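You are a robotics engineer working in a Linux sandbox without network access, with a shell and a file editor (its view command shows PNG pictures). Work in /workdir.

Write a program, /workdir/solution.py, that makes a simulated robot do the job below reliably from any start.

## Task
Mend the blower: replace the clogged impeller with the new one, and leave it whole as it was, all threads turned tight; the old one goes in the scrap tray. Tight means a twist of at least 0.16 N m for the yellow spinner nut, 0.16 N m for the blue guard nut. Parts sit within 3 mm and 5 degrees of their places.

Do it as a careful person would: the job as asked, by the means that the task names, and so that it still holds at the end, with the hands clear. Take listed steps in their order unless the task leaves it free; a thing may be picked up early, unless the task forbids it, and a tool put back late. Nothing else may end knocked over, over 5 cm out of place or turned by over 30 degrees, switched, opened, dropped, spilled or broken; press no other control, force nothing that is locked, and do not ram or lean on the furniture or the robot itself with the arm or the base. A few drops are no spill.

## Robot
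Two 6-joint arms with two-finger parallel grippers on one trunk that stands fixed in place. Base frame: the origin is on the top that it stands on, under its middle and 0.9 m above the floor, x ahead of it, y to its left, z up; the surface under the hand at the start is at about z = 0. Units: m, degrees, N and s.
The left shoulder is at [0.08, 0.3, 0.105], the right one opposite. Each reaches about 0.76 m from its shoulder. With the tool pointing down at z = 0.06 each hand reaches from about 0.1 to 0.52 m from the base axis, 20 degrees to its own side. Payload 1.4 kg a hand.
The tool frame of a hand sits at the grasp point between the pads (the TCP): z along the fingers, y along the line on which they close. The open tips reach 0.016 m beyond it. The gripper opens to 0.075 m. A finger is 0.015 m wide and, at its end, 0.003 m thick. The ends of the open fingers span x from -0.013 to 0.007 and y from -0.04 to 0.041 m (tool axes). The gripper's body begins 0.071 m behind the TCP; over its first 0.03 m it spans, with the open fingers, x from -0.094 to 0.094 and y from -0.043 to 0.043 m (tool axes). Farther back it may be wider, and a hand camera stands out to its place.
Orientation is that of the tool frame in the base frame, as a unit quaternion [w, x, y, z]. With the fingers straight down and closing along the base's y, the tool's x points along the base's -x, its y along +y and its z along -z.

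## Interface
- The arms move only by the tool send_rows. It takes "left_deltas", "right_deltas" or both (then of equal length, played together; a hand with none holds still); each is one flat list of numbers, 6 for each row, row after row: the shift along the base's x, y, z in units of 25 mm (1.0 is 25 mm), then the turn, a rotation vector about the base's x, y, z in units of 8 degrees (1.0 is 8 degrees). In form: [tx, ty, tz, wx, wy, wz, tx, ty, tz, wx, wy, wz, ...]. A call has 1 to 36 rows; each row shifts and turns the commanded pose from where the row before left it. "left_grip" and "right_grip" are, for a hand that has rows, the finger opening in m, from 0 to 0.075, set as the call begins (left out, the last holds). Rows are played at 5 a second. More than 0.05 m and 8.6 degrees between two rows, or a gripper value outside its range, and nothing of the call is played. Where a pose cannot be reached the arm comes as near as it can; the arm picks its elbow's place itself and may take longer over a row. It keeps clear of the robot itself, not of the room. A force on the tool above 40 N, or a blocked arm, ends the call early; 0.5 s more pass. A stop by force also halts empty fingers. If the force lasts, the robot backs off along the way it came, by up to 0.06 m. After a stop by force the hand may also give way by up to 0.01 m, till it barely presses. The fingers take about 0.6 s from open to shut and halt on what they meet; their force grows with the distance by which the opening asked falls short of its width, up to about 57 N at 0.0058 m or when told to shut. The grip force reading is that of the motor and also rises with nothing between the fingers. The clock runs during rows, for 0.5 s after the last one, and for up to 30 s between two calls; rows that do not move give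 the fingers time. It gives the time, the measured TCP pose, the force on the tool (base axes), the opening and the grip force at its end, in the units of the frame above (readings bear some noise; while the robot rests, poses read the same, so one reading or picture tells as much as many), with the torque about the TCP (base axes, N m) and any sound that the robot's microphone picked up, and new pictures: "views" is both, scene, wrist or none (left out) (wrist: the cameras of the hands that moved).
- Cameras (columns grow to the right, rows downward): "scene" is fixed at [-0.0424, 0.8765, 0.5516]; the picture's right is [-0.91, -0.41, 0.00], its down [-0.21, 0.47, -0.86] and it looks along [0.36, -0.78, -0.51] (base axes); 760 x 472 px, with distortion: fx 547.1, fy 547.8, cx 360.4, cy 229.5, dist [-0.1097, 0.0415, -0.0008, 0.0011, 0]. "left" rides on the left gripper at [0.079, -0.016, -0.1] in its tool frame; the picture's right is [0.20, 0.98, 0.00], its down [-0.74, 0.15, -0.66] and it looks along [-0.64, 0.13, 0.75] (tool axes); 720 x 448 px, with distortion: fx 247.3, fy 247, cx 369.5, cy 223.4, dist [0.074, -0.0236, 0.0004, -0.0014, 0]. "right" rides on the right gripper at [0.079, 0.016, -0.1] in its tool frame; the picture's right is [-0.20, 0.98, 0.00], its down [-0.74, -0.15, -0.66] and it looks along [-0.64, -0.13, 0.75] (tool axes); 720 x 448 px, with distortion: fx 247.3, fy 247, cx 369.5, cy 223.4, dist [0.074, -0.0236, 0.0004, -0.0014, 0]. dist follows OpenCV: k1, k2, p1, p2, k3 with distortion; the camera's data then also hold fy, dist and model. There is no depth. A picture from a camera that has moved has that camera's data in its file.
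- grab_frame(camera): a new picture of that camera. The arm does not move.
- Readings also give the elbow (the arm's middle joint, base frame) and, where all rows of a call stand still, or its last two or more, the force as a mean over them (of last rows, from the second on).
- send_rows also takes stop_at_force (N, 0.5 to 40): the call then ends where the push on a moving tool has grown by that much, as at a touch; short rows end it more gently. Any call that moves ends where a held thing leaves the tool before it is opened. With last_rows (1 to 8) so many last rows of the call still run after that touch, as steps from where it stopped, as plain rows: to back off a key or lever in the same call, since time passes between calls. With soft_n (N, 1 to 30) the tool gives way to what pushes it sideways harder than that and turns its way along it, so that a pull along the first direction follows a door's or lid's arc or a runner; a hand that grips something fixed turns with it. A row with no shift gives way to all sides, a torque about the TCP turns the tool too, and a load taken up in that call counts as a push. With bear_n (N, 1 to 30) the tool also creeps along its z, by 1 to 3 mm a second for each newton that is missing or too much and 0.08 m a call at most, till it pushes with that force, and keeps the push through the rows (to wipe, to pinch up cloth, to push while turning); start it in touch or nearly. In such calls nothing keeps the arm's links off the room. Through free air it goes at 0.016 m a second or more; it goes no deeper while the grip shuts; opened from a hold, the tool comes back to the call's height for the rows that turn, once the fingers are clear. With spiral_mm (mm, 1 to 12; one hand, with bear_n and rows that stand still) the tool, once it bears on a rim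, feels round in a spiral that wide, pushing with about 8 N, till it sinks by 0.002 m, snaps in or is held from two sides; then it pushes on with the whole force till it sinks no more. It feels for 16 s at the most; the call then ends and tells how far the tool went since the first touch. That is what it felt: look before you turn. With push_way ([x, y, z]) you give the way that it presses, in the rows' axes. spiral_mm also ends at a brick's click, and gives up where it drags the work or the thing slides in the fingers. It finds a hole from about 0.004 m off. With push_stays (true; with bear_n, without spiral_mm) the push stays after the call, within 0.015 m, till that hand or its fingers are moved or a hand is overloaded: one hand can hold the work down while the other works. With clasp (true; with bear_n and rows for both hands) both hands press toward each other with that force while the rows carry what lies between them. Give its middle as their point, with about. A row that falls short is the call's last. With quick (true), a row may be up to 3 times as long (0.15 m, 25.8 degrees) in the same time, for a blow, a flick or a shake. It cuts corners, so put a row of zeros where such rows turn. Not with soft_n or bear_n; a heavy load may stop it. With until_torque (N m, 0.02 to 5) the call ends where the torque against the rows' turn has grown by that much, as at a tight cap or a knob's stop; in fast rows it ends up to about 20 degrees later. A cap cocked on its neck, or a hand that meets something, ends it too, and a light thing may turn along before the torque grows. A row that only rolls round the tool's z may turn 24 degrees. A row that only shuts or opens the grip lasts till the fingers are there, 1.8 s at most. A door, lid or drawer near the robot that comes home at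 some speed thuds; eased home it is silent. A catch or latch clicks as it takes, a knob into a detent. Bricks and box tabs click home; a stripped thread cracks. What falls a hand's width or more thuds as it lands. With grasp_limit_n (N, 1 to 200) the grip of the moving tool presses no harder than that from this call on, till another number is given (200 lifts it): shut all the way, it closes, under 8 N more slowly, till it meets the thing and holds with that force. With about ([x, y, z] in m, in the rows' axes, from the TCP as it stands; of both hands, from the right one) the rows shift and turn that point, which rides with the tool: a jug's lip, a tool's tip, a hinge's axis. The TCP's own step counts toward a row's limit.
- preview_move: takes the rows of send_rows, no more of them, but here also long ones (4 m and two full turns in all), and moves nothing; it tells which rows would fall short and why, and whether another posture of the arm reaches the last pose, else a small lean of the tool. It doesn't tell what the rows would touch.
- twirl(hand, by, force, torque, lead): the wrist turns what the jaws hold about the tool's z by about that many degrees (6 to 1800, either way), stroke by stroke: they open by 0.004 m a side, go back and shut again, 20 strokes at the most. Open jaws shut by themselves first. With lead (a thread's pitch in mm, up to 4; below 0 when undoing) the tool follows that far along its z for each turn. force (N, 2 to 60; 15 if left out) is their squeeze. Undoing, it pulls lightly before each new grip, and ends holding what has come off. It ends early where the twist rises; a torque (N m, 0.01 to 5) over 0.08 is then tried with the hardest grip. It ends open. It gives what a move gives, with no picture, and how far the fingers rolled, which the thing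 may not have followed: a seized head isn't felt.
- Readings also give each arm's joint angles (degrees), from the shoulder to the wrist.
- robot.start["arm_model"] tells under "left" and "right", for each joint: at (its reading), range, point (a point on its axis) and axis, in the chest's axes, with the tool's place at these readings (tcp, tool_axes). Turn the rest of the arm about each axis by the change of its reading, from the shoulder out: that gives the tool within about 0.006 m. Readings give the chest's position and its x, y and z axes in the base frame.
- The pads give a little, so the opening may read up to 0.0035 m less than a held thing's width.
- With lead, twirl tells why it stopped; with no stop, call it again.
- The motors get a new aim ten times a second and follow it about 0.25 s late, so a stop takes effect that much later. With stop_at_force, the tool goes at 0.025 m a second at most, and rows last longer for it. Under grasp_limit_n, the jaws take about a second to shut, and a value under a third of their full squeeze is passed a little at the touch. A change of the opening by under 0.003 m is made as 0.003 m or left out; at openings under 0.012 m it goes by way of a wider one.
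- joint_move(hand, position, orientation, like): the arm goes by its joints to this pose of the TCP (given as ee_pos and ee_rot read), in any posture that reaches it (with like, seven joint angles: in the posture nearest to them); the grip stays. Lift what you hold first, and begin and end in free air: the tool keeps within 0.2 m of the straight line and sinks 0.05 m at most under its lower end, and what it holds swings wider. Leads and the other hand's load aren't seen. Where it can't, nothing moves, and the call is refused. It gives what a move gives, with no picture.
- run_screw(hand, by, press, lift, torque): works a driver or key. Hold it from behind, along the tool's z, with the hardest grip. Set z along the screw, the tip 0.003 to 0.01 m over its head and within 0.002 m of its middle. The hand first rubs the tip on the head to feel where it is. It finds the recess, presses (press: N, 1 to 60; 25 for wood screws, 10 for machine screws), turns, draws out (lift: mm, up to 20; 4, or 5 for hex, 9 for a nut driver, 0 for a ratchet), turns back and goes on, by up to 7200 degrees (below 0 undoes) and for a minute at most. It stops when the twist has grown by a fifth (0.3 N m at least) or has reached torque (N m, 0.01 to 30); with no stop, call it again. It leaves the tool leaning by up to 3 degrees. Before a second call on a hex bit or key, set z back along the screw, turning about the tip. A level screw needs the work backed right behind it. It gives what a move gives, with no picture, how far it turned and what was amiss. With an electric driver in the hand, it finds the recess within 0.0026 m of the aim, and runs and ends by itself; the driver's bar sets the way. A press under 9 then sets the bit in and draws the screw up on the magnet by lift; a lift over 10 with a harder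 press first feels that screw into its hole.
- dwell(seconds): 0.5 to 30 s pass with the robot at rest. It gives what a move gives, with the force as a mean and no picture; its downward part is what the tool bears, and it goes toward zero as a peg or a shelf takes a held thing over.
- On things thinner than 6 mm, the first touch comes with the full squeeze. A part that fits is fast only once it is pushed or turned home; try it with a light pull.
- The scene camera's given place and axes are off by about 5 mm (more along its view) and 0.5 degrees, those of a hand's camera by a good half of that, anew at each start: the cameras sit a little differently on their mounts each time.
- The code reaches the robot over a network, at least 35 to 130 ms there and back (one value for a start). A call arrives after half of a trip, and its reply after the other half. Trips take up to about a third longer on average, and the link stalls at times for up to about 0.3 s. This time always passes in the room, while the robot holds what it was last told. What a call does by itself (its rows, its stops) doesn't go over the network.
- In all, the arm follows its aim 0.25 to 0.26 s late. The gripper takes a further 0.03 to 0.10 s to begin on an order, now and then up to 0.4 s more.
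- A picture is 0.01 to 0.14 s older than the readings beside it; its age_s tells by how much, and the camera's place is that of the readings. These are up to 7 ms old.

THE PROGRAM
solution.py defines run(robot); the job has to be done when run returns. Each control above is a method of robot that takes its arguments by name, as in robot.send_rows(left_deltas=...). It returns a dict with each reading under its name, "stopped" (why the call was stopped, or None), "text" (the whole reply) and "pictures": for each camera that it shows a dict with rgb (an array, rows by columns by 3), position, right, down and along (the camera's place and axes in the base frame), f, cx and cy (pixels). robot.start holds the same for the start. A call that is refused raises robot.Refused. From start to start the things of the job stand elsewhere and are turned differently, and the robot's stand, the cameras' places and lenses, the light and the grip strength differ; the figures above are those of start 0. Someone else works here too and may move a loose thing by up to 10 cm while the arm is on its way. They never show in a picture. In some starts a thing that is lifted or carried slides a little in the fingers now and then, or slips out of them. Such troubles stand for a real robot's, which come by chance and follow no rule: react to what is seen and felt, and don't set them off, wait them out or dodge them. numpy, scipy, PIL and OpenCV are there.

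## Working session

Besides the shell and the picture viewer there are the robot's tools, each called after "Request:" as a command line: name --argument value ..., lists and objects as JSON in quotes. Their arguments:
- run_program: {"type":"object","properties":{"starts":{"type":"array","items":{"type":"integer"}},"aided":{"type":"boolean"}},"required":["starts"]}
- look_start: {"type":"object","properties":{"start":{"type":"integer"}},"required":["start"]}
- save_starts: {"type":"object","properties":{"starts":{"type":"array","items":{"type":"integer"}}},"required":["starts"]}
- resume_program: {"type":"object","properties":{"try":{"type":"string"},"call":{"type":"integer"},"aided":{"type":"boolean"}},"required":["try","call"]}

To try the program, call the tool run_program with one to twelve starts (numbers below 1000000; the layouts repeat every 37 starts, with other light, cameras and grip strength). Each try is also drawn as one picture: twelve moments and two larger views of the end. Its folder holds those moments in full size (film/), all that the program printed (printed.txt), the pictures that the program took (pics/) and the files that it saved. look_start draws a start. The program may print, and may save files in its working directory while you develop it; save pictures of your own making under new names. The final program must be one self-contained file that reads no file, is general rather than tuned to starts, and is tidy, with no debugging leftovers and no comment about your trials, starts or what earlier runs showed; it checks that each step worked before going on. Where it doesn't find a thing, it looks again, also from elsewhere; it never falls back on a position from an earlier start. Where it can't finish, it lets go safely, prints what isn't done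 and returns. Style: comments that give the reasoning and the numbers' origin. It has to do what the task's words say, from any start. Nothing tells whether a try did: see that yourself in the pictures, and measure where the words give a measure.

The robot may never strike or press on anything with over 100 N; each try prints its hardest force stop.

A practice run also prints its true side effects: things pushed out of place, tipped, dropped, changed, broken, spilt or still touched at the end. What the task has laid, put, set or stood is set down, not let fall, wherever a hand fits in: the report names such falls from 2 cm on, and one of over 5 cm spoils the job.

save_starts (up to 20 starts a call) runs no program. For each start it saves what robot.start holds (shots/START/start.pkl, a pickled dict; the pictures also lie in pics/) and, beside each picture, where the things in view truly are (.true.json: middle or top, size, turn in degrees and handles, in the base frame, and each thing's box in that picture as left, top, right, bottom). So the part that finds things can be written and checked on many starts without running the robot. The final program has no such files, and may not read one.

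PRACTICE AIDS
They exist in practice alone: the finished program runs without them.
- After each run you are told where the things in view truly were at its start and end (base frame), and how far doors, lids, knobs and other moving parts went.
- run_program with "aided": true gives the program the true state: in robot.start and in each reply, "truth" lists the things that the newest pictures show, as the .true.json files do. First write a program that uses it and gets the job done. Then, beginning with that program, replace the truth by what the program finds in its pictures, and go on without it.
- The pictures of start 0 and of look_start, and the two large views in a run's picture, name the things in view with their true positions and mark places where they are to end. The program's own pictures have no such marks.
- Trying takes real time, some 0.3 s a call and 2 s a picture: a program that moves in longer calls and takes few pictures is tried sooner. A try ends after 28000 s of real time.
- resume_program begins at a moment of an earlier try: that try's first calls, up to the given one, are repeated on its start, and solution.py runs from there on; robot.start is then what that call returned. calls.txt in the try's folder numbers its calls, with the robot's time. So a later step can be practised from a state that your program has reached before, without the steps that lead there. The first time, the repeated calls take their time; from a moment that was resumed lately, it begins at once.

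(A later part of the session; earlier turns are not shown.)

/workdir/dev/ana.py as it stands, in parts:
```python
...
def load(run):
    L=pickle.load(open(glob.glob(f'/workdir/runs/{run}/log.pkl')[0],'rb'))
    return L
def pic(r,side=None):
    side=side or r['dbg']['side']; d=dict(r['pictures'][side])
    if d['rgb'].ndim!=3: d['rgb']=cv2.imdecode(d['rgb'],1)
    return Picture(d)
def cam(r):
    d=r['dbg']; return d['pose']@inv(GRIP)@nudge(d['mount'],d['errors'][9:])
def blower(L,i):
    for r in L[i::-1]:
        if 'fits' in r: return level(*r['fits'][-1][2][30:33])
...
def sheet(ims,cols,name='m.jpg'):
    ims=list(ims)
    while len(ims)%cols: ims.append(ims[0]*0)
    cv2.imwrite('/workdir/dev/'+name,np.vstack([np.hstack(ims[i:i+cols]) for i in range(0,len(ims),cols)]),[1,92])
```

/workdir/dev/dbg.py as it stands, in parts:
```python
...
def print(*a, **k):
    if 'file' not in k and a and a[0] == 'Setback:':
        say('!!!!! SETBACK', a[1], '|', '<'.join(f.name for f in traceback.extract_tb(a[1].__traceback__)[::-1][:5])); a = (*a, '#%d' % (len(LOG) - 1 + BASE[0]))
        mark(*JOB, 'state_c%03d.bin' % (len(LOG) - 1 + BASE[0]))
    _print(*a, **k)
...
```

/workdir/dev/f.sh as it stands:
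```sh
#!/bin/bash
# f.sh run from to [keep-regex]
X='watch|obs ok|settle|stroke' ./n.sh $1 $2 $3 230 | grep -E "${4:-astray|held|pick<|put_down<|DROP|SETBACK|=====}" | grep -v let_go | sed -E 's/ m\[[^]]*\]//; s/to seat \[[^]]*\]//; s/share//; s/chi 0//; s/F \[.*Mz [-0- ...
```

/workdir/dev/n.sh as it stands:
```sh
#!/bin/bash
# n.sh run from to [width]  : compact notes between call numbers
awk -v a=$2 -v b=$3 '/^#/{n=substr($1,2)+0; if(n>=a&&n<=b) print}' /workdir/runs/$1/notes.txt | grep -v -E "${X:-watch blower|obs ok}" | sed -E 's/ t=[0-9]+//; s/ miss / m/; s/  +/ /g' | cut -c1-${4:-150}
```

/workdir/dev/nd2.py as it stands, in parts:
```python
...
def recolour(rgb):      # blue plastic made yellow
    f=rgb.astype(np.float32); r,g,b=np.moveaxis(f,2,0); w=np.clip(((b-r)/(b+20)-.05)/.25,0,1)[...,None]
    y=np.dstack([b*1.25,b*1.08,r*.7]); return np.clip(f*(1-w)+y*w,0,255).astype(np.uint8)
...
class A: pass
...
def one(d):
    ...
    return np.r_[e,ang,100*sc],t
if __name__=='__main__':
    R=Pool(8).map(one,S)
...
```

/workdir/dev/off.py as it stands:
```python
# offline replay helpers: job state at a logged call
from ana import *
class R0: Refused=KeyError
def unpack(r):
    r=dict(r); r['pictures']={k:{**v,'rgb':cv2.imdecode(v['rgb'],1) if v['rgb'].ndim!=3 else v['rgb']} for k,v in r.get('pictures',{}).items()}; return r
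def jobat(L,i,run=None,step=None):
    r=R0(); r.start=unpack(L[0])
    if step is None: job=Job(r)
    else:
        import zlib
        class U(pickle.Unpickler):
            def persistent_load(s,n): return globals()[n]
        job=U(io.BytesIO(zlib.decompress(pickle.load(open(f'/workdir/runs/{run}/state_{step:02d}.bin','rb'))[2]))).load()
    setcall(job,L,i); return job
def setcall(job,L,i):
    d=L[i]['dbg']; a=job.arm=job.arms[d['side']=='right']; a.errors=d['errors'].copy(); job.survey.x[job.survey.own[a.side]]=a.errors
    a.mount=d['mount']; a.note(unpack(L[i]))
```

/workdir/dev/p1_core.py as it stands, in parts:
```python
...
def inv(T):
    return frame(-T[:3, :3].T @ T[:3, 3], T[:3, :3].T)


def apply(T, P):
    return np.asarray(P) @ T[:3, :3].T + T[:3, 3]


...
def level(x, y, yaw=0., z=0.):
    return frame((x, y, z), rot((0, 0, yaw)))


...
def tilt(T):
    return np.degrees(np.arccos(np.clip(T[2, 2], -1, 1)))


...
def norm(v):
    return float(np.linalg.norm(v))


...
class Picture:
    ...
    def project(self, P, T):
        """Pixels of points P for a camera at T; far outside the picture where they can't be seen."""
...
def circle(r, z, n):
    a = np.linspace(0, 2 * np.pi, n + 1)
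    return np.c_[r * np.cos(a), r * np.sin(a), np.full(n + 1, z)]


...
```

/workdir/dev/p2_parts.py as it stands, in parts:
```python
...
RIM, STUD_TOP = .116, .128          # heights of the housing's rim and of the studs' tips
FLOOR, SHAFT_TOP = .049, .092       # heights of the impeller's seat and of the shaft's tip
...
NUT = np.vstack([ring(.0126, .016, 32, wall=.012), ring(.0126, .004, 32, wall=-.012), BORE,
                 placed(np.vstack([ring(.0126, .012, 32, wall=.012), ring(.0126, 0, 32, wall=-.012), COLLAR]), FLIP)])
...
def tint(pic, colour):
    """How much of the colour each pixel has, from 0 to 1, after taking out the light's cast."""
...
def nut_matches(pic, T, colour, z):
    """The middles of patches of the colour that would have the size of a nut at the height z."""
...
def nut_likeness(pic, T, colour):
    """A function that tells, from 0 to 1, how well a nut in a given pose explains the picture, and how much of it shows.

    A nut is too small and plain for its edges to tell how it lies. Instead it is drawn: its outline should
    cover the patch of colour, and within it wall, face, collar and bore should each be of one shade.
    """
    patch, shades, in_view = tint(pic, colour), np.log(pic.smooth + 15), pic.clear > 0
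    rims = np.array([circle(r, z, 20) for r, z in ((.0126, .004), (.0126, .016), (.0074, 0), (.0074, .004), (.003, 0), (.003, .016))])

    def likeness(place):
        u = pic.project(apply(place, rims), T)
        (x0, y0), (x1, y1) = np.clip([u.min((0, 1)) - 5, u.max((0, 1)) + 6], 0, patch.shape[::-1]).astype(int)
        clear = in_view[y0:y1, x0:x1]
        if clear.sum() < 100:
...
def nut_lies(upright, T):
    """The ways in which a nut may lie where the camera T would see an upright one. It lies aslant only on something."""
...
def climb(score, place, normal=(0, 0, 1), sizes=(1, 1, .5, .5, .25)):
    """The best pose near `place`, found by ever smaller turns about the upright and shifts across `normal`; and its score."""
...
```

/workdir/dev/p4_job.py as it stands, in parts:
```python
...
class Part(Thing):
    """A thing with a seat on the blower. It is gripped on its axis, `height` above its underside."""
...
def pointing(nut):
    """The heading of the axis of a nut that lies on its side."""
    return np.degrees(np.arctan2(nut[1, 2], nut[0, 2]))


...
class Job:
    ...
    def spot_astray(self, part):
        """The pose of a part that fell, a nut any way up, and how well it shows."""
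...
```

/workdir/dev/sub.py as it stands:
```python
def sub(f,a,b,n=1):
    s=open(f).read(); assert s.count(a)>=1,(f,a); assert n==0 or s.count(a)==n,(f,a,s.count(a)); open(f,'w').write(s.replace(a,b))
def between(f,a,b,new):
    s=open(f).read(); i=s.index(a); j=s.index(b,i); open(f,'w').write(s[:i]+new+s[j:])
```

```bash
cd /workdir/dev; cat > t.py <<'E'
from off import *
ims=[]
L=load('024_start27')
for i in (64,66,69,72,80,96,99,106,147,150):
    r=L[i-61]; p=pic(r); T=cam(r)
    t=min([t for t in r['truth'] if 'blue' in t['name']],key=lambda t:t['centre'][2])
    u=p.project(np.array(t['centre']),T).astype(int); u=np.clip(u,50,[670,398])
    im=cv2.resize(p.rgb[u[1]-50:u[1]+50,u[0]-50:u[0]+50,::-1],None,fx=3,fy=3,interpolation=cv2.INTER_CUBIC); cv2.putText(im,str(i),(5,20),0,.6,(0,0,255),2); ims.append(im)
sheet(ims,5)
E
python3 t.py;  W=150 ./f.sh 024_start27 150 310 'astray b|held|put_down<|SETB' | head -50; W=150 ./f.sh 025_start31 137 310 'astray|held|put_down<|SETB' | head -50
```

```text
#158 held  0.35 n 18  [0.9 -0.1 -0.2 0.0 1.2 -0.0]  tilt 89.6 e [-9.1 0.6 1.1] yaw -10/80 tilt 90
#160 put_down<roll l [181.0 574.8 21.1] y-14 l38  w23.2 
#171 astray blue nut [180.3 576.8 16.0 180.0 -4.0] 0.66 e [-2.7 3.8 0.0] yaw -4/9 tilt 180
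#181 held  0.53 n 29  [-0.6 0.1 -1.0 -0.1 0.0 0.1]  tilt 179.6 e [-3.2 4.3 4.3] yaw -12/11 tilt 180
#184 put_down<roll l [182.6 577.4 23.7] y-14 l32  w23.0 
#199 astray blue nut [169.4 581.5 13.0 90.0 -14.0] 0.58 e [-6.8 3.5 1.0] yaw -14/-106 tilt 90
#210 held  0.37 n 18  [-1.4 0.0 -0.1 -0.0 -0.8 0.0]  tilt 89.8 e [-7.9 -0.1 1.4] yaw -14/-104 tilt 91
#212 put_down<roll l [180.5 577.0 21.8] y-14 l38  w23.2 
#223 astray blue nut [183.3 577.0 16.0 180.0 14.0] 0.64 e [-2.7 4.0 -0.0] yaw 14/-36 tilt 180
#228 astray blue nut None 0.00 
#229 astray blue nut [134.8 527.8 16.0 180.0 4.0] 0.66 e [-5.2 3.8 0.0] yaw 4/-32 tilt 180
#231 astray blue nut [136.8 526.8 16.0 180.0 2.0] 0.65 e [-3.2 2.8 -0.0] yaw 2/-32 tilt 180
#242 held  0.67 n 44  [2.7 0.1 0.1 -0.1 0.3 -0.0]  tilt 177.0 e [-4.7 0.1 1.0] yaw 6/-31 tilt 177
#245 put_down<roll l [182.8 579.0 27.7] y-13 l38  w24.6 
#253 !!!!! SETBACK the blue nut cannot be put upright | retrieve<attempt
#257 astray blue nut [175.9 585.7 13.0 90.0 -16.0] 0.48 e [-3.4 3.5 1.0] yaw -16/-104 tilt 90
#260 astray blue nut [173.5 586.6 13.0 90.0 -18.0] 0.72 e [-5.9 4.1 1.0] yaw -18/-104 tilt 90
#270 held  0.43 n 22  [1.6 -0.1 0.5 -0.0 0.6 0.0]  tilt 89.5 e [-3.8 -0.6 -0.2] yaw -18/-110 tilt 90
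#272 put_down<roll l [183.0 573.5 23.1] y-13 l38  w23.5 
#283 astray blue nut [175.7 578.5 0.0 0.0 0.0] 0.79 e [-3.3 3.5 0.0] yaw 16/-83 tilt 0
#292 held  0.93 n 27  [1.0 -0.1 -1.2 -0.1 -0.8 -0.0]  tilt 0.8 e [-2.9 2.9 2.1] yaw 82/-86 tilt 1
#294 held  0.93 n 27  [-0.2 0.1 0.2 0.0 -0.1 0.0]  tilt 0.2 e [-3.6 2.9 1.3] yaw 79/-89 tilt 0
#295 put_down<park l [190.9 571.8 23.0] y64 l1  w23.5 
#138 astray blue nut [344.2 339.4 13.0 90.0 120.0] 0.40 e [-2.8 0.3 1.0] yaw 120/88 tilt 90
#140 astray blue nut [351.5 346.3 13.0 90.0 174.0] 0.42 e [0.6 1.2 1.0] yaw 174/88 tilt 90
#143 astray blue nut [332.5 348.3 13.0 90.0 0.0] 0.45 e [-2.5 2.3 1.0] yaw -0/88 tilt 90
#146 astray blue nut [351.8 346.6 13.0 90.0 176.0] 0.61 e [0.9 1.1 1.0] yaw 176/88 tilt 90
#149 astray follow True [354.4 346.4 14.5 90.0 176.0] e [3.4 0.9 2.5] yaw 176/88 tilt 90
#152 astray follow True [353.5 346.2 13.3 90.0 -178.0] e [2.5 -0.0 1.3] yaw -178/88 tilt 90
#156 held  0.32 n 8  [0.3 0.1 0.5 0.0 0.1 0.1]  tilt 89.9 e [3.0 0.9 1.4] yaw -124/83 tilt 90
#159 put_down<roll l [269.7 286.8 22.1] y77 l32  w21.6 
#176 astray blue nut [275.1 283.7 0.0 0.0 0.0] 0.65 e [-1.9 -1.3 -3.0] yaw -4/-136 tilt 38
#179 astray follow True [274.9 284.4 0.1 0.0 0.0] e [-2.1 -0.6 -2.9] yaw 20/-136 tilt 38
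#182 astray follow True [275.9 283.5 0.2 0.0 0.0] e [-1.1 -1.5 -2.8] yaw -12/-136 tilt 38
#186 held  0.00 n 0  [-0.0 -0.0 0.0 0.0 0.0 -0.0]  tilt 0.1 e [-0.7 -3.1 -1.6] yaw -12/-129 tilt 38
#189 held  0.00 n 0  [-0.0 -0.0 0.0 0.0 0.0 -0.0]  tilt 0.3 e [-2.2 -1.3 -1.8] yaw -21/-138 tilt 38
#190 put_down<park l [289.7 367.0 22.4] y17 l0  w23.5 
```

View /workdir/dev/m.jpg

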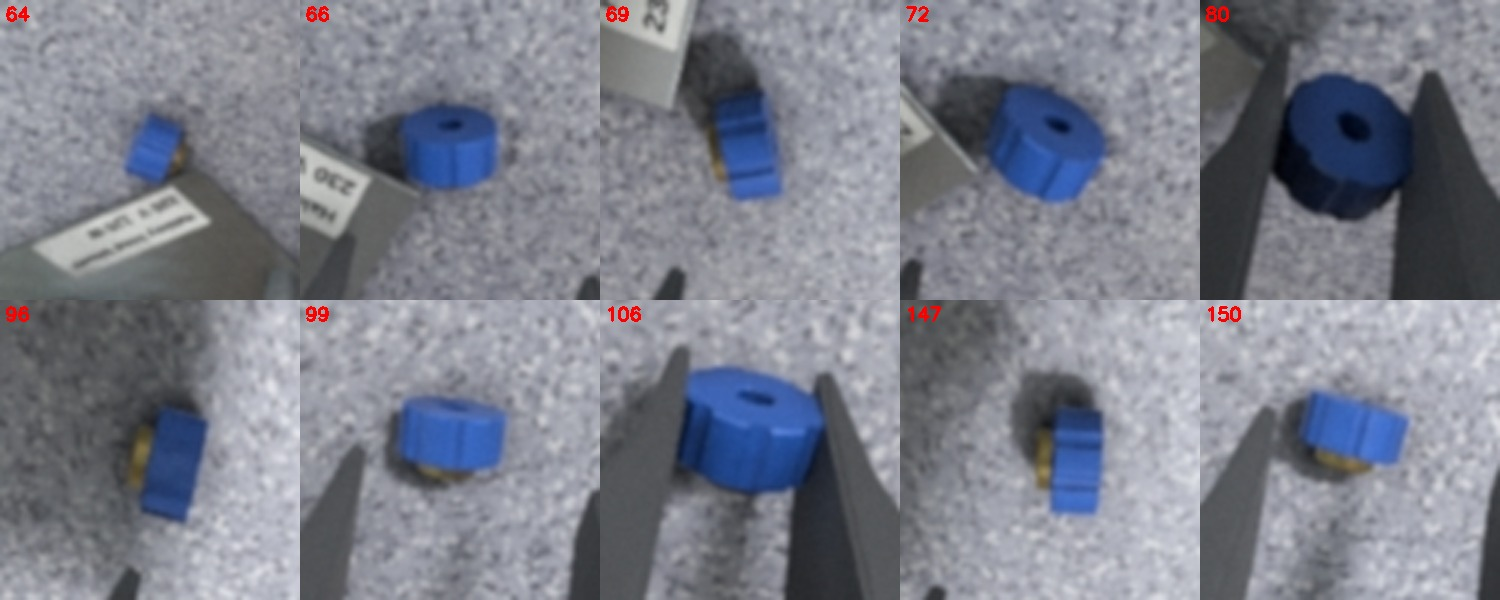

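```bash
cd /workdir/dev; cat nd.py | cut -c1-220; grep -n "def nut_likeness" -A48 p2_parts.py | sed -n 7,50p
```

```text
# dataset of loose nuts (not held, not seated) with truth
from off import *
D=[]
for run in sys.argv[1:]:
    L=load(run)
    for i,r in enumerate(L):
        if 'dbg' not in r or not r.get('pictures') or r['dbg']['side'] not in r['pictures']: continue
        p=None; eye=cam(r); g=r['dbg']['pose'][:3,3]
        for t in r.get('truth',[]):
            if 'centre' not in t or 'nut' not in t['name']: continue
            c=np.array(t['centre'])
            if norm(c-g)<.02 or c[2]<-.05: continue
            if t['tilt']<3 and (abs(c[2]-.129)<.002 or abs(c[2]-.093)<.002): continue
            p=p or pic(r); hide_hand(p,r['dbg']['side'],r[r['dbg']['side']+'_gripper_width'],nudge(r['dbg']['mount'],r['dbg']['errors'][9:]))
            u=p.project(c,eye); d=norm(c-eye[:3,3])
            if d>.36 or not p.shows(u+np.array([[0,0],[14,0],[-14,0],[0,14],[0,-14]])).all() or r['dbg']['load']: continue
            D.append(dict(run=run,i=i,t=t,eye=eye,u=u,d=d,pic=r['pictures'][r['dbg']['side']],clear=np.packbits(p.clear)))
    del L
pickle.dump(D,open('nd.pkl','wb'))
import collections
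print(collections.Counter((d['t']['name'][:4],int(round(d['t']['tilt']/15)*15),d['t']['centre'][2]>.03) for d in D))
199-    patch, shades, in_view = tint(pic, colour), np.log(pic.smooth + 15), pic.clear > 0
200-    rims = np.array([circle(r, z, 20) for r, z in ((.0126, .004), (.0126, .016), (.0074, 0), (.0074, .004), (.003, 0), (.003, .016))])
201-
202-    def likeness(place):
203-        u = pic.project(apply(place, rims), T)
204-        (x0, y0), (x1, y1) = np.clip([u.min((0, 1)) - 5, u.max((0, 1)) + 6], 0, patch.shape[::-1]).astype(int)
205-        clear = in_view[y0:y1, x0:x1]
206-        if clear.sum() < 100:
207-            return 0., 0.
208-        drawn, up = np.zeros((y1 - y0, x1 - x0), np.uint8), apply(inv(place), T[:3, 3])[2]
209-        layers = [(u[2:4], 3, True), (u[:2], 1, True), (u[1], 2, up > .016), (u[5], 4, up > .016),
210-                  (u[0], 2, up < .004), (u[2:4], 3, up < .004), (u[4], 4, up < 0)]
211-        for corners, label, shows in layers:
212-            if shows:
213-                cv2.fillConvexPoly(drawn, cv2.convexHull(np.int32((corners.reshape(-1, 2) - (x0, y0)) * 16)), label, shift=4)
214-        label, tinted, shade = drawn[clear], patch[y0:y1, x0:x1][clear], shades[y0:y1, x0:x1][clear]
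215-        shown = (label > 0).sum() / ((drawn > 0).sum() + 1)
216-        if shown < .4:
217-            return 0., 0.
218-        wheel, plastic = (label == 1) | (label == 2), label < 3
219-        cover = tinted[wheel].sum() / (np.maximum(tinted, wheel)[plastic].sum() + 1)
220-        left = sum(shade[label == k].var(0).sum() * (label == k).sum() for k in np.unique(label[label > 0]))
221-        return cover * (1 - .7 * left / (shade[label > 0].var(0).sum() * (label > 0).sum() + 1e-6)), shown
222-
223-    return likeness
224-
225-
226-def nut_lies(upright, T):
227-    """The ways in which a nut may lie where the camera T would see an upright one. It lies aslant only on something."""
228-    floor, sight = upright[2, 3], apply(upright, (0, 0, .01)) - T[:3, 3]
229-    ways = [(0, .01, 360), (90, .013, 20), (180, .006, 360)] + [(35, .013, 45), (145, .012, 45)] * bool(floor)
230-    for lean, height, step in ways:     # height: of the wheel's middle
231-        middle = T[:3, 3] + sight * (floor + height - T[2, 3]) / sight[2]
232-        for yaw in range(0, 360, step):
233-            yield frame(middle, rot((0, 0, yaw)) @ rot((0, lean, 0))) @ frame((0, 0, -.01))
234-
235-
236-def climb(score, place, normal=(0, 0, 1), sizes=(1, 1, .5, .5, .25)):
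237-    """The best pose near `place`, found by ever smaller turns about the upright and shifts across `normal`; and its score."""
238-    best, steps = score(place), np.diag([0, 0, 0, 0, 0, 8.])[3:]
239-    steps[:2, :3] = .0015 * np.linalg.svd([normal])[2][1:]
240-    for size in sizes:
241-        for d in np.vstack([steps, -steps]) * size:
```

```bash
cd /workdir/dev; cat > e.py <<'E'
from sub import *
f='p2_parts.py'
sub(f,"""    rims = np.array([circle(r, z, 20)""","""    brass = tint(pic, 'brown') * (1 - patch)
    rims = np.array([circle(r, z, 20)""")
sub(f,"""        label, tinted, shade = drawn[clear], patch[y0:y1, x0:x1][clear], shades[y0:y1, x0:x1][clear]
""","""        label, (tinted, metal, shade) = drawn[clear], [image[y0:y1, x0:x1][clear] for image in (patch, brass, shades)]
""")
sub(f,"""        return cover * (1 - .7 * left / (shade[label > 0].var(0).sum() * (label > 0).sum() + 1e-6)), shown
""","""        even = 1 - .7 * left / (shade[label > 0].var(0).sum() * (label > 0).sum() + 1e-6)
        collar = (2 * metal[label == 3] - 1 - metal[label == 0].sum() / ((label == 0).sum() + 1)).sum() / (label > 0).sum()
        return cover * (even + .6 * collar), shown
""")
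sub(f,"""should
    cover the patch of colour, and within it wall, face, collar and bore should each be of one shade.""","""should
    cover the patch of colour; wall, face, collar and bore should each be of one shade; and the collar,
    which alone tells head from foot, should look more like brass than what is round the nut.""")
sub(f,"""upright one. It lies aslant only on something.\"\"\"""","""upright one. At 38 degrees it rests on both rims.\"\"\"""")
sub(f,"(180, .006, 360)] + [(35, .013, 45), (145, .012, 45)] * bool(floor)","(180, .006, 360), (38, .0125, 45)] + [(145, .012, 45)] * bool(floor)")
E
python3 e.py; python3 nd.py 016_start13 016_start17 016_start15 016_start18 018_start11 018_start14 018_start19 018_start25 022_start20 022_start21 022_start27 022_start31 023_start20 024_start27 025_start31 014_start7 014_start10 | tail -1; cat > nd3.py <<'E'
from nd2 import *
def one2(d):
    data=dict(d['pic']); data['rgb']=cv2.imdecode(data['rgb'],1)
    if d.get('fake'): data['rgb']=recolour(data['rgb'])
    p=Picture(data); p.clear=np.unpackbits(d['clear']).reshape(p.clear.shape)
    job=Job.__new__(Job); a=job.arm=A(); a.look=lambda:p; a.camera=lambda:d['eye']
    c=np.array(d['t']['centre'])
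    part=Part(np.eye(4),0,0,0,'n',NUT,[(0,0,.013)],'blue' if d['t']['name'][0]=='b' and not d.get('fake') else 'yellow')
    job.blower=A(); job.blower.place=level(*(c[:2] if c[2]>.03 else c[:2]+.3)); job.old=job.new=A(); job.place=lambda t:None; job.arms=[a]; a.foot=c[:2]
    job.is_it=lambda t,P: norm(P[:2,3]-c[:2])<.05
    P,sc=job.spot_astray(part)
    h=int(247*.024/d['d']); u=np.clip(d['u'].astype(int),h,[720-h,448-h]); k=132/(2*h)
    im=cv2.resize(p.rgb[u[1]-h:u[1]+h,u[0]-h:u[0]+h,::-1],(132,132),interpolation=cv2.INTER_CUBIC)
    if P is not None:
        for v in (p.project(apply(P,circle(.0074,0,10)),d['eye'])-u+h+.5)*k: cv2.circle(im,tuple(v.astype(int)),1,(0,0,255),-1)
        cv2.putText(im,'%d/%d %.2f'%(tilt(P),d['t']['tilt'],sc),(2,12),0,.42,(0,255,0),1)
    return im
if __name__=='__main__':
    s=[d for d in D if 20<d['t']['tilt']<160 and d['d']<.26]; s=s[::max(1,len(s)//72)][:72]
    sheet(Pool(8).map(one2,s),12)
E
python3 nd3.py
```

```text
Counter({('blue', 0, False): 414, ('yell', 180, True): 238, ('blue', 90, False): 233, ('yell', 0, False): 47, ('blue', 180, False): 21, ('blue', 0, True): 20, ('blue', 180, True): 15, ('blue', 30, True): 5, ('blue', 90, True): 5, ('blue', 45, False): 4})
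```

View /workdir/dev/m.jpg

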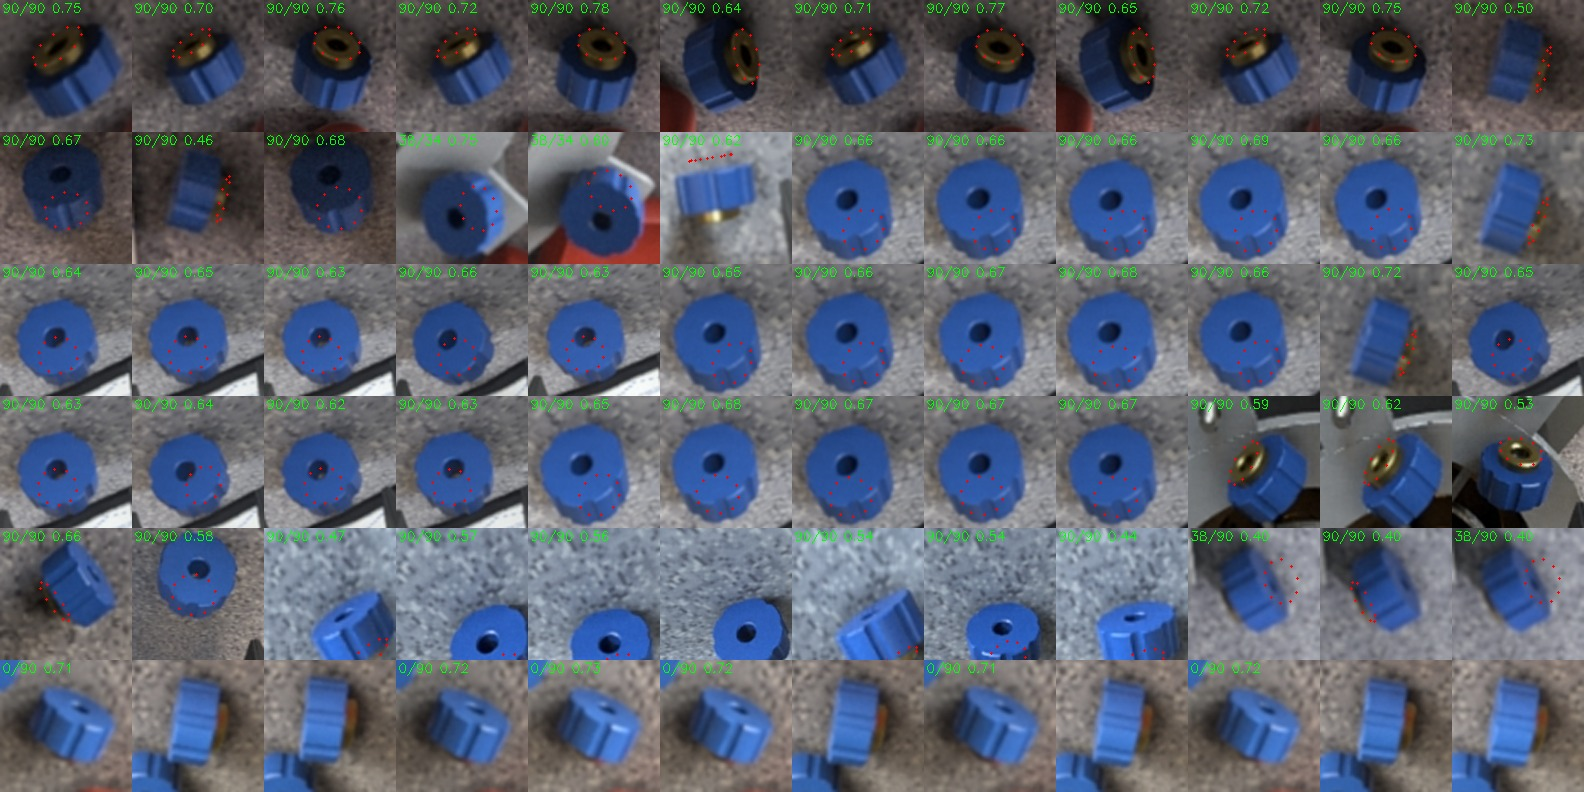

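```bash
cd /workdir/dev; cat > nd4.py <<'E'
from off import *
from multiprocessing import Pool
from nd2 import recolour
import collections
cv2.setNumThreads(1)
D=pickle.load(open('nd.pkl','rb'))
ep=collections.defaultdict(list)
for d in D:
    if d['d']<.24 and not (d['t']['tilt']<5 and d['t']['centre'][2]>.03): ep[(d['run'][-7:],d['t']['name'][0],round(d['t']['tilt']/10),*np.round(np.array(d['t']['centre'])/.008).astype(int))].append(d)
S=[]
for k,s in ep.items():
    seen=[]
    for d in s:      # distinct view points
        if all(norm(d['eye'][:3,3]-e['eye'][:3,3])>.03 for e in seen): seen.append(d)
    seen=seen[:2] if k[2]==0 else seen[:6]
    for d in seen:
        S.append(dict(d,ep=k))
        if k[1]=='b' and k[2]: S.append(dict(d,ep=k,fake=True))
def parts(pic,T,colour):
    patch, shades, in_view = tint(pic, colour), np.log(pic.smooth + 15), pic.clear > 0
    brass = tint(pic, 'brown') * (1 - patch)
    rims = np.array([circle(r, z, 20) for r, z in ((.0126, .004), (.0126, .016), (.0074, 0), (.0074, .004), (.003, 0), (.003, .016))])
    def f(place):
        u = pic.project(apply(place, rims), T)
        (x0, y0), (x1, y1) = np.clip([u.min((0, 1)) - 5, u.max((0, 1)) + 6], 0, patch.shape[::-1]).astype(int)
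        clear = in_view[y0:y1, x0:x1]
        if clear.sum() < 100: return None
        drawn, up = np.zeros((y1 - y0, x1 - x0), np.uint8), apply(inv(place), T[:3, 3])[2]
        for corners, label, shows in [(u[2:4], 3, True), (u[:2], 1, True), (u[1], 2, up > .016), (u[5], 4, up > .016),(u[0], 2, up < .004), (u[2:4], 3, up < .004), (u[4], 4, up < 0)]:
            if shows: cv2.fillConvexPoly(drawn, cv2.convexHull(np.int32((corners.reshape(-1, 2) - (x0, y0)) * 16)), label, shift=4)
        label, (tinted, metal, shade) = drawn[clear], [image[y0:y1, x0:x1][clear] for image in (patch, brass, shades)]
        if (label > 0).sum()<50: return None
        wheel, plastic = (label == 1) | (label == 2), label < 3
        cover = tinted[wheel].sum() / (np.maximum(tinted, wheel)[plastic].sum() + 1)
        n=[(label==k).sum() for k in range(5)]; v=[shade[label == k].var(0).sum()*n[k] if n[k] else 0 for k in range(5)]
        m=(label>0)&(label!=3)
        return cover,*n,*v,shade[label>0].var(0).sum()*(label>0).sum(),shade[m].var(0).sum()*m.sum(),metal[label==3].sum(),metal[label==0].sum()
    return f
def one(d):
    data=dict(d['pic']); data['rgb']=cv2.imdecode(data['rgb'],1)
    if d.get('fake'): data['rgb']=recolour(data['rgb'])
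    p=Picture(data); p.clear=np.unpackbits(d['clear']).reshape(p.clear.shape); eye=d['eye']
    col='blue' if d['t']['name'][0]=='b' and not d.get('fake') else 'yellow'; c=np.array(d['t']['centre'])
    z=0. if c[2]<.03 else FLOOR if c[2]<.08 else RIM+.004
    g=[level(x,y,0,z) for x,y,_ in nut_matches(p,eye,col,z+.01) if norm([x-c[0],y-c[1]])<.02]
    if not g: return None
    lk=nut_likeness(p,eye,col); f=parts(p,eye,col); out=[]
    for lie in nut_lies(g[0],eye):
        P=climb(lk,lie,sizes=(1,.5,.25))[0]; r=f(P)
        if r: out.append((tilt(P),pointing(P),*r))
    return np.array(out) if out else None
if __name__=='__main__':
    R=Pool(8).map(one,S)
    pickle.dump([({k:d.get(k) for k in ('run','i','t','d','ep','fake')},r) for d,r in zip(S,R)],open('nd4.pkl','wb')); print(len(S),sum(r is None for r in R))
E
time python3 nd4.py; cat > nd5.py <<'E'
import pickle,numpy as np,collections,itertools
R=[x for x in pickle.load(open('nd4.pkl','rb')) if x[1] is not None]
wrap=lambda a,p=360:(a+p/2)%p-p/2
def score(r,mode,w,k,fl,pen,e=.7):
    t,a,cover=r[:,:3].T; n=r[:,3:8]; v=r[:,8:13]; tot,tot2,m3,m0=r[:,13:].T; N=n[:,1:].sum(1)
    even=1-e*(v[:,1:].sum(1)/(tot+fl*N+1e-6) if mode==0 else v[:,[1,2,4]].sum(1)/(tot2+fl*N+1e-6))
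    col=(k*m3-n[:,3]-(k-1)*n[:,3]*m0/(n[:,0]+1))/N
    return cover*(even+w*col)-pen*np.abs(np.sin(np.radians(2*t)))
lab={}
for d,r in R:
    if 80<d['t']['tilt']<100 and not d['fake']:
        s=score(r,1,1.5,3,.01,0); side=np.abs(r[:,0]-90)<5; ax=d['t']['yaw']+90
        v=[s[side&(np.abs(wrap(r[:,1]-ax-f))<30)].max(initial=0) for f in (0,180)]
        lab[d['ep']]=lab.get(d['ep'],0)+(v[0]-v[1])*np.array([np.cos(np.radians(ax)),np.sin(np.radians(ax))])
def ev(*a,show=False):
    ok=collections.defaultdict(list); sc=[]
    for d,r in R:
        s=score(r,*a); b=r[s.argmax()]; tt=d['t']['tilt']
        good=abs(b[0]-tt)<20 and (not 80<tt<100 or abs(wrap(b[1]-np.degrees(np.arctan2(*lab[d['ep']][::-1]))))<25)
        ok[(int(round(tt/45)),'y' if d['fake'] or d['t']['name'][0]=='y' else 'b')].append(good); sc.append((s.max(),good))
        if show and not good: print(d['run'],d['i'],d['fake'],tt,int(b[0]),round(s.max(),2),int(d['d']*100))
    sc=np.array(sc)
    return sum(map(sum,ok.values())),{k:'%d/%d'%(sum(v),len(v)) for k,v in sorted(ok.items())},np.percentile(sc[sc[:,1]>0,0],[3,20,50]).round(2)
if __name__=='__main__':
    print(ev(0,0,2,0,.06)); print(ev(0,.6,2,0,.06))
    res=sorted(((ev(*a),a) for a in itertools.product((0,1),(.5,1,1.5),(2,3,4),(0,.01,.03),(.04,.08,.12))),key=lambda x:-x[0][0])
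    for r in res[:8]: print(r)
    ev(*res[0][1],show=True)
E
python3 nd5.py
```

```text
232 22
(np.int64(188), {(0, 'b'): '46/46', (0, 'y'): '8/8', (1, 'b'): '7/7', (1, 'y'): '7/7', (2, 'b'): '36/42', (2, 'y'): '29/43', (4, 'b'): '27/27', (4, 'y'): '28/30'}, array([0.43, 0.54, 0.61]))
(np.int64(191), {(0, 'b'): '46/46', (0, 'y'): '8/8', (1, 'b'): '7/7', (1, 'y'): '7/7', (2, 'b'): '37/42', (2, 'y'): '32/43', (4, 'b'): '27/27', (4, 'y'): '27/30'}, array([0.42, 0.53, 0.63]))
((np.int64(199), {(0, 'b'): '46/46', (0, 'y'): '8/8', (1, 'b'): '7/7', (1, 'y'): '7/7', (2, 'b'): '39/42', (2, 'y'): '37/43', (4, 'b'): '27/27', (4, 'y'): '28/30'}, array([0.5 , 0.62, 0.7 ])), (0, 0.5, 4, 0.03, 0.08))
((np.int64(198), {(0, 'b'): '46/46', (0, 'y'): '8/8', (1, 'b'): '7/7', (1, 'y'): '7/7', (2, 'b'): '38/42', (2, 'y'): '37/43', (4, 'b'): '27/27', (4, 'y'): '28/30'}, array([0.47, 0.59, 0.68])), (0, 0.5, 3, 0.03, 0.04))
((np.int64(198), {(0, 'b'): '46/46', (0, 'y'): '8/8', (1, 'b'): '7/7', (1, 'y'): '7/7', (2, 'b'): '38/42', (2, 'y'): '37/43', (4, 'b'): '27/27', (4, 'y'): '28/30'}, array([0.47, 0.59, 0.68])), (0, 0.5, 3, 0.03, 0.08))
((np.int64(198), {(0, 'b'): '46/46', (0, 'y'): '8/8', (1, 'b'): '7/7', (1, 'y'): '7/7', (2, 'b'): '39/42', (2, 'y'): '37/43', (4, 'b'): '27/27', (4, 'y'): '27/30'}, array([0.51, 0.63, 0.71])), (0, 0.5, 4, 0.03, 0.04))
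((np.int64(198), {(0, 'b'): '46/46', (0, 'y'): '8/8', (1, 'b'): '7/7', (1, 'y'): '7/7', (2, 'b'): '39/42', (2, 'y'): '37/43', (4, 'b'): '27/27', (4, 'y'): '27/30'}, array([0.46, 0.57, 0.67])), (0, 1, 2, 0.03, 0.04))
((np.int64(198), {(0, 'b'): '46/46', (0, 'y'): '8/8', (1, 'b'): '7/7', (1, 'y'): '7/7', (2, 'b'): '39/42', (2, 'y'): '37/43', (4, 'b'): '27/27', (4, 'y'): '27/30'}, array([0.46, 0.57, 0.66])), (0, 1, 2, 0.03, 0.08))
((np.int64(198), {(0, 'b'): '46/46', (0, 'y'): '8/8', (1, 'b'): '7/7', (1, 'y'): '7/7', (2, 'b'): '39/42', (2, 'y'): '38/43', (4, 'b'): '27/27', (4, 'y'): '26/30'}, array([0.51, 0.63, 0.71])), (0, 1, 3, 0.03, 0.04))
((np.int64(198), {(0, 'b'): '46/46', (0, 'y'): '8/8', (1, 'b'): '7/7', (1, 'y'): '7/7', (2, 'b'): '39/42', (2, 'y'): '38/43', (4, 'b'): '27/27', (4, 'y'): '26/30'}, array([0.51, 0.62, 0.7 ])), (0, 1, 3, 0.03, 0.08))
018_start11 143 True 90 90 0.76 19
024_start27 11 True 90 0 0.5 17
022_start31 145 True 90 90 0.25 17
023_start20 6 None 180 90 0.57 21
023_start20 43 None 180 90 0.54 20
024_start27 83 None 90 90 0.77 19
024_start27 83 True 90 90 0.85 19
024_start27 86 None 90 90 0.64 20
024_start27 86 True 90 90 0.71 20
024_start27 92 None 90 90 0.72 15
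024_start27 92 True 90 90 0.76 15
real	0m38.680s
user	1m12.441s
sys	0m2.486s
```

```bash
cd /workdir/dev; ls; wc -l p1_core.py p2_parts.py p3_arm.py p4_job.py dbg.py h_slip.py; cat mk.sh
```

```text
ana.py
bak1
bak2
base.py
c.jpg
crop.py
dbg.py
e.py
e5.py
ev1.py
f.sh
fake.py
fit.py
h1.py
h_drop.py
h_one.py
h_slip.py
h_x.py
hn.pkl
hn.py
hn2.py
hn3.py
im.pkl
im.py
im2.py
kin.py
lay.py
lm.py
m.jpg
m.png
m2.jpg
mk.sh
mont.py
n.sh
nd.pkl
nd.py
nd2.py
nd3.py
nd4.pkl
nd4.py
nd5.py
nv.py
off.py
old
ortho.py
p1_core.py
p2_parts.py
p3_arm.py
p4_job.py
poses.pkl
rep.py
scenes0.jpg
scenes20.jpg
sh.py
sub.py
t.py
t2.py
t3.py
t4.py
t5.py
t6.py
t7.py
t8.py
tab.py
v1.py
v10.py
v11.py
v2.py
v3.py
v4.py
v5.py
v6.py
v7.py
v8.py
v9.py
vis.py
   253 p1_core.py
   258 p2_parts.py
   316 p3_arm.py
   985 p4_job.py
   116 dbg.py
    23 h_slip.py
  1951 total
#!/bin/bash
# mk.sh [hookfile] [statefile ...]
cd /workdir/dev; cat p1_core.py p2_parts.py p3_arm.py p4_job.py dbg.py > ../solution.py
[ -n "$1" ] && [ "$1" != - ] && cat $1 >> ../solution.py
shift
for f in "$@"; do echo "STATE.append('$(base64 -w0 $f)')" >> ../solution.py; python3 -c "import pickle;print('$f resume call',pickle.load(open('$f','rb'))[:2])"; done
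python3 -m py_compile ../solution.py
```

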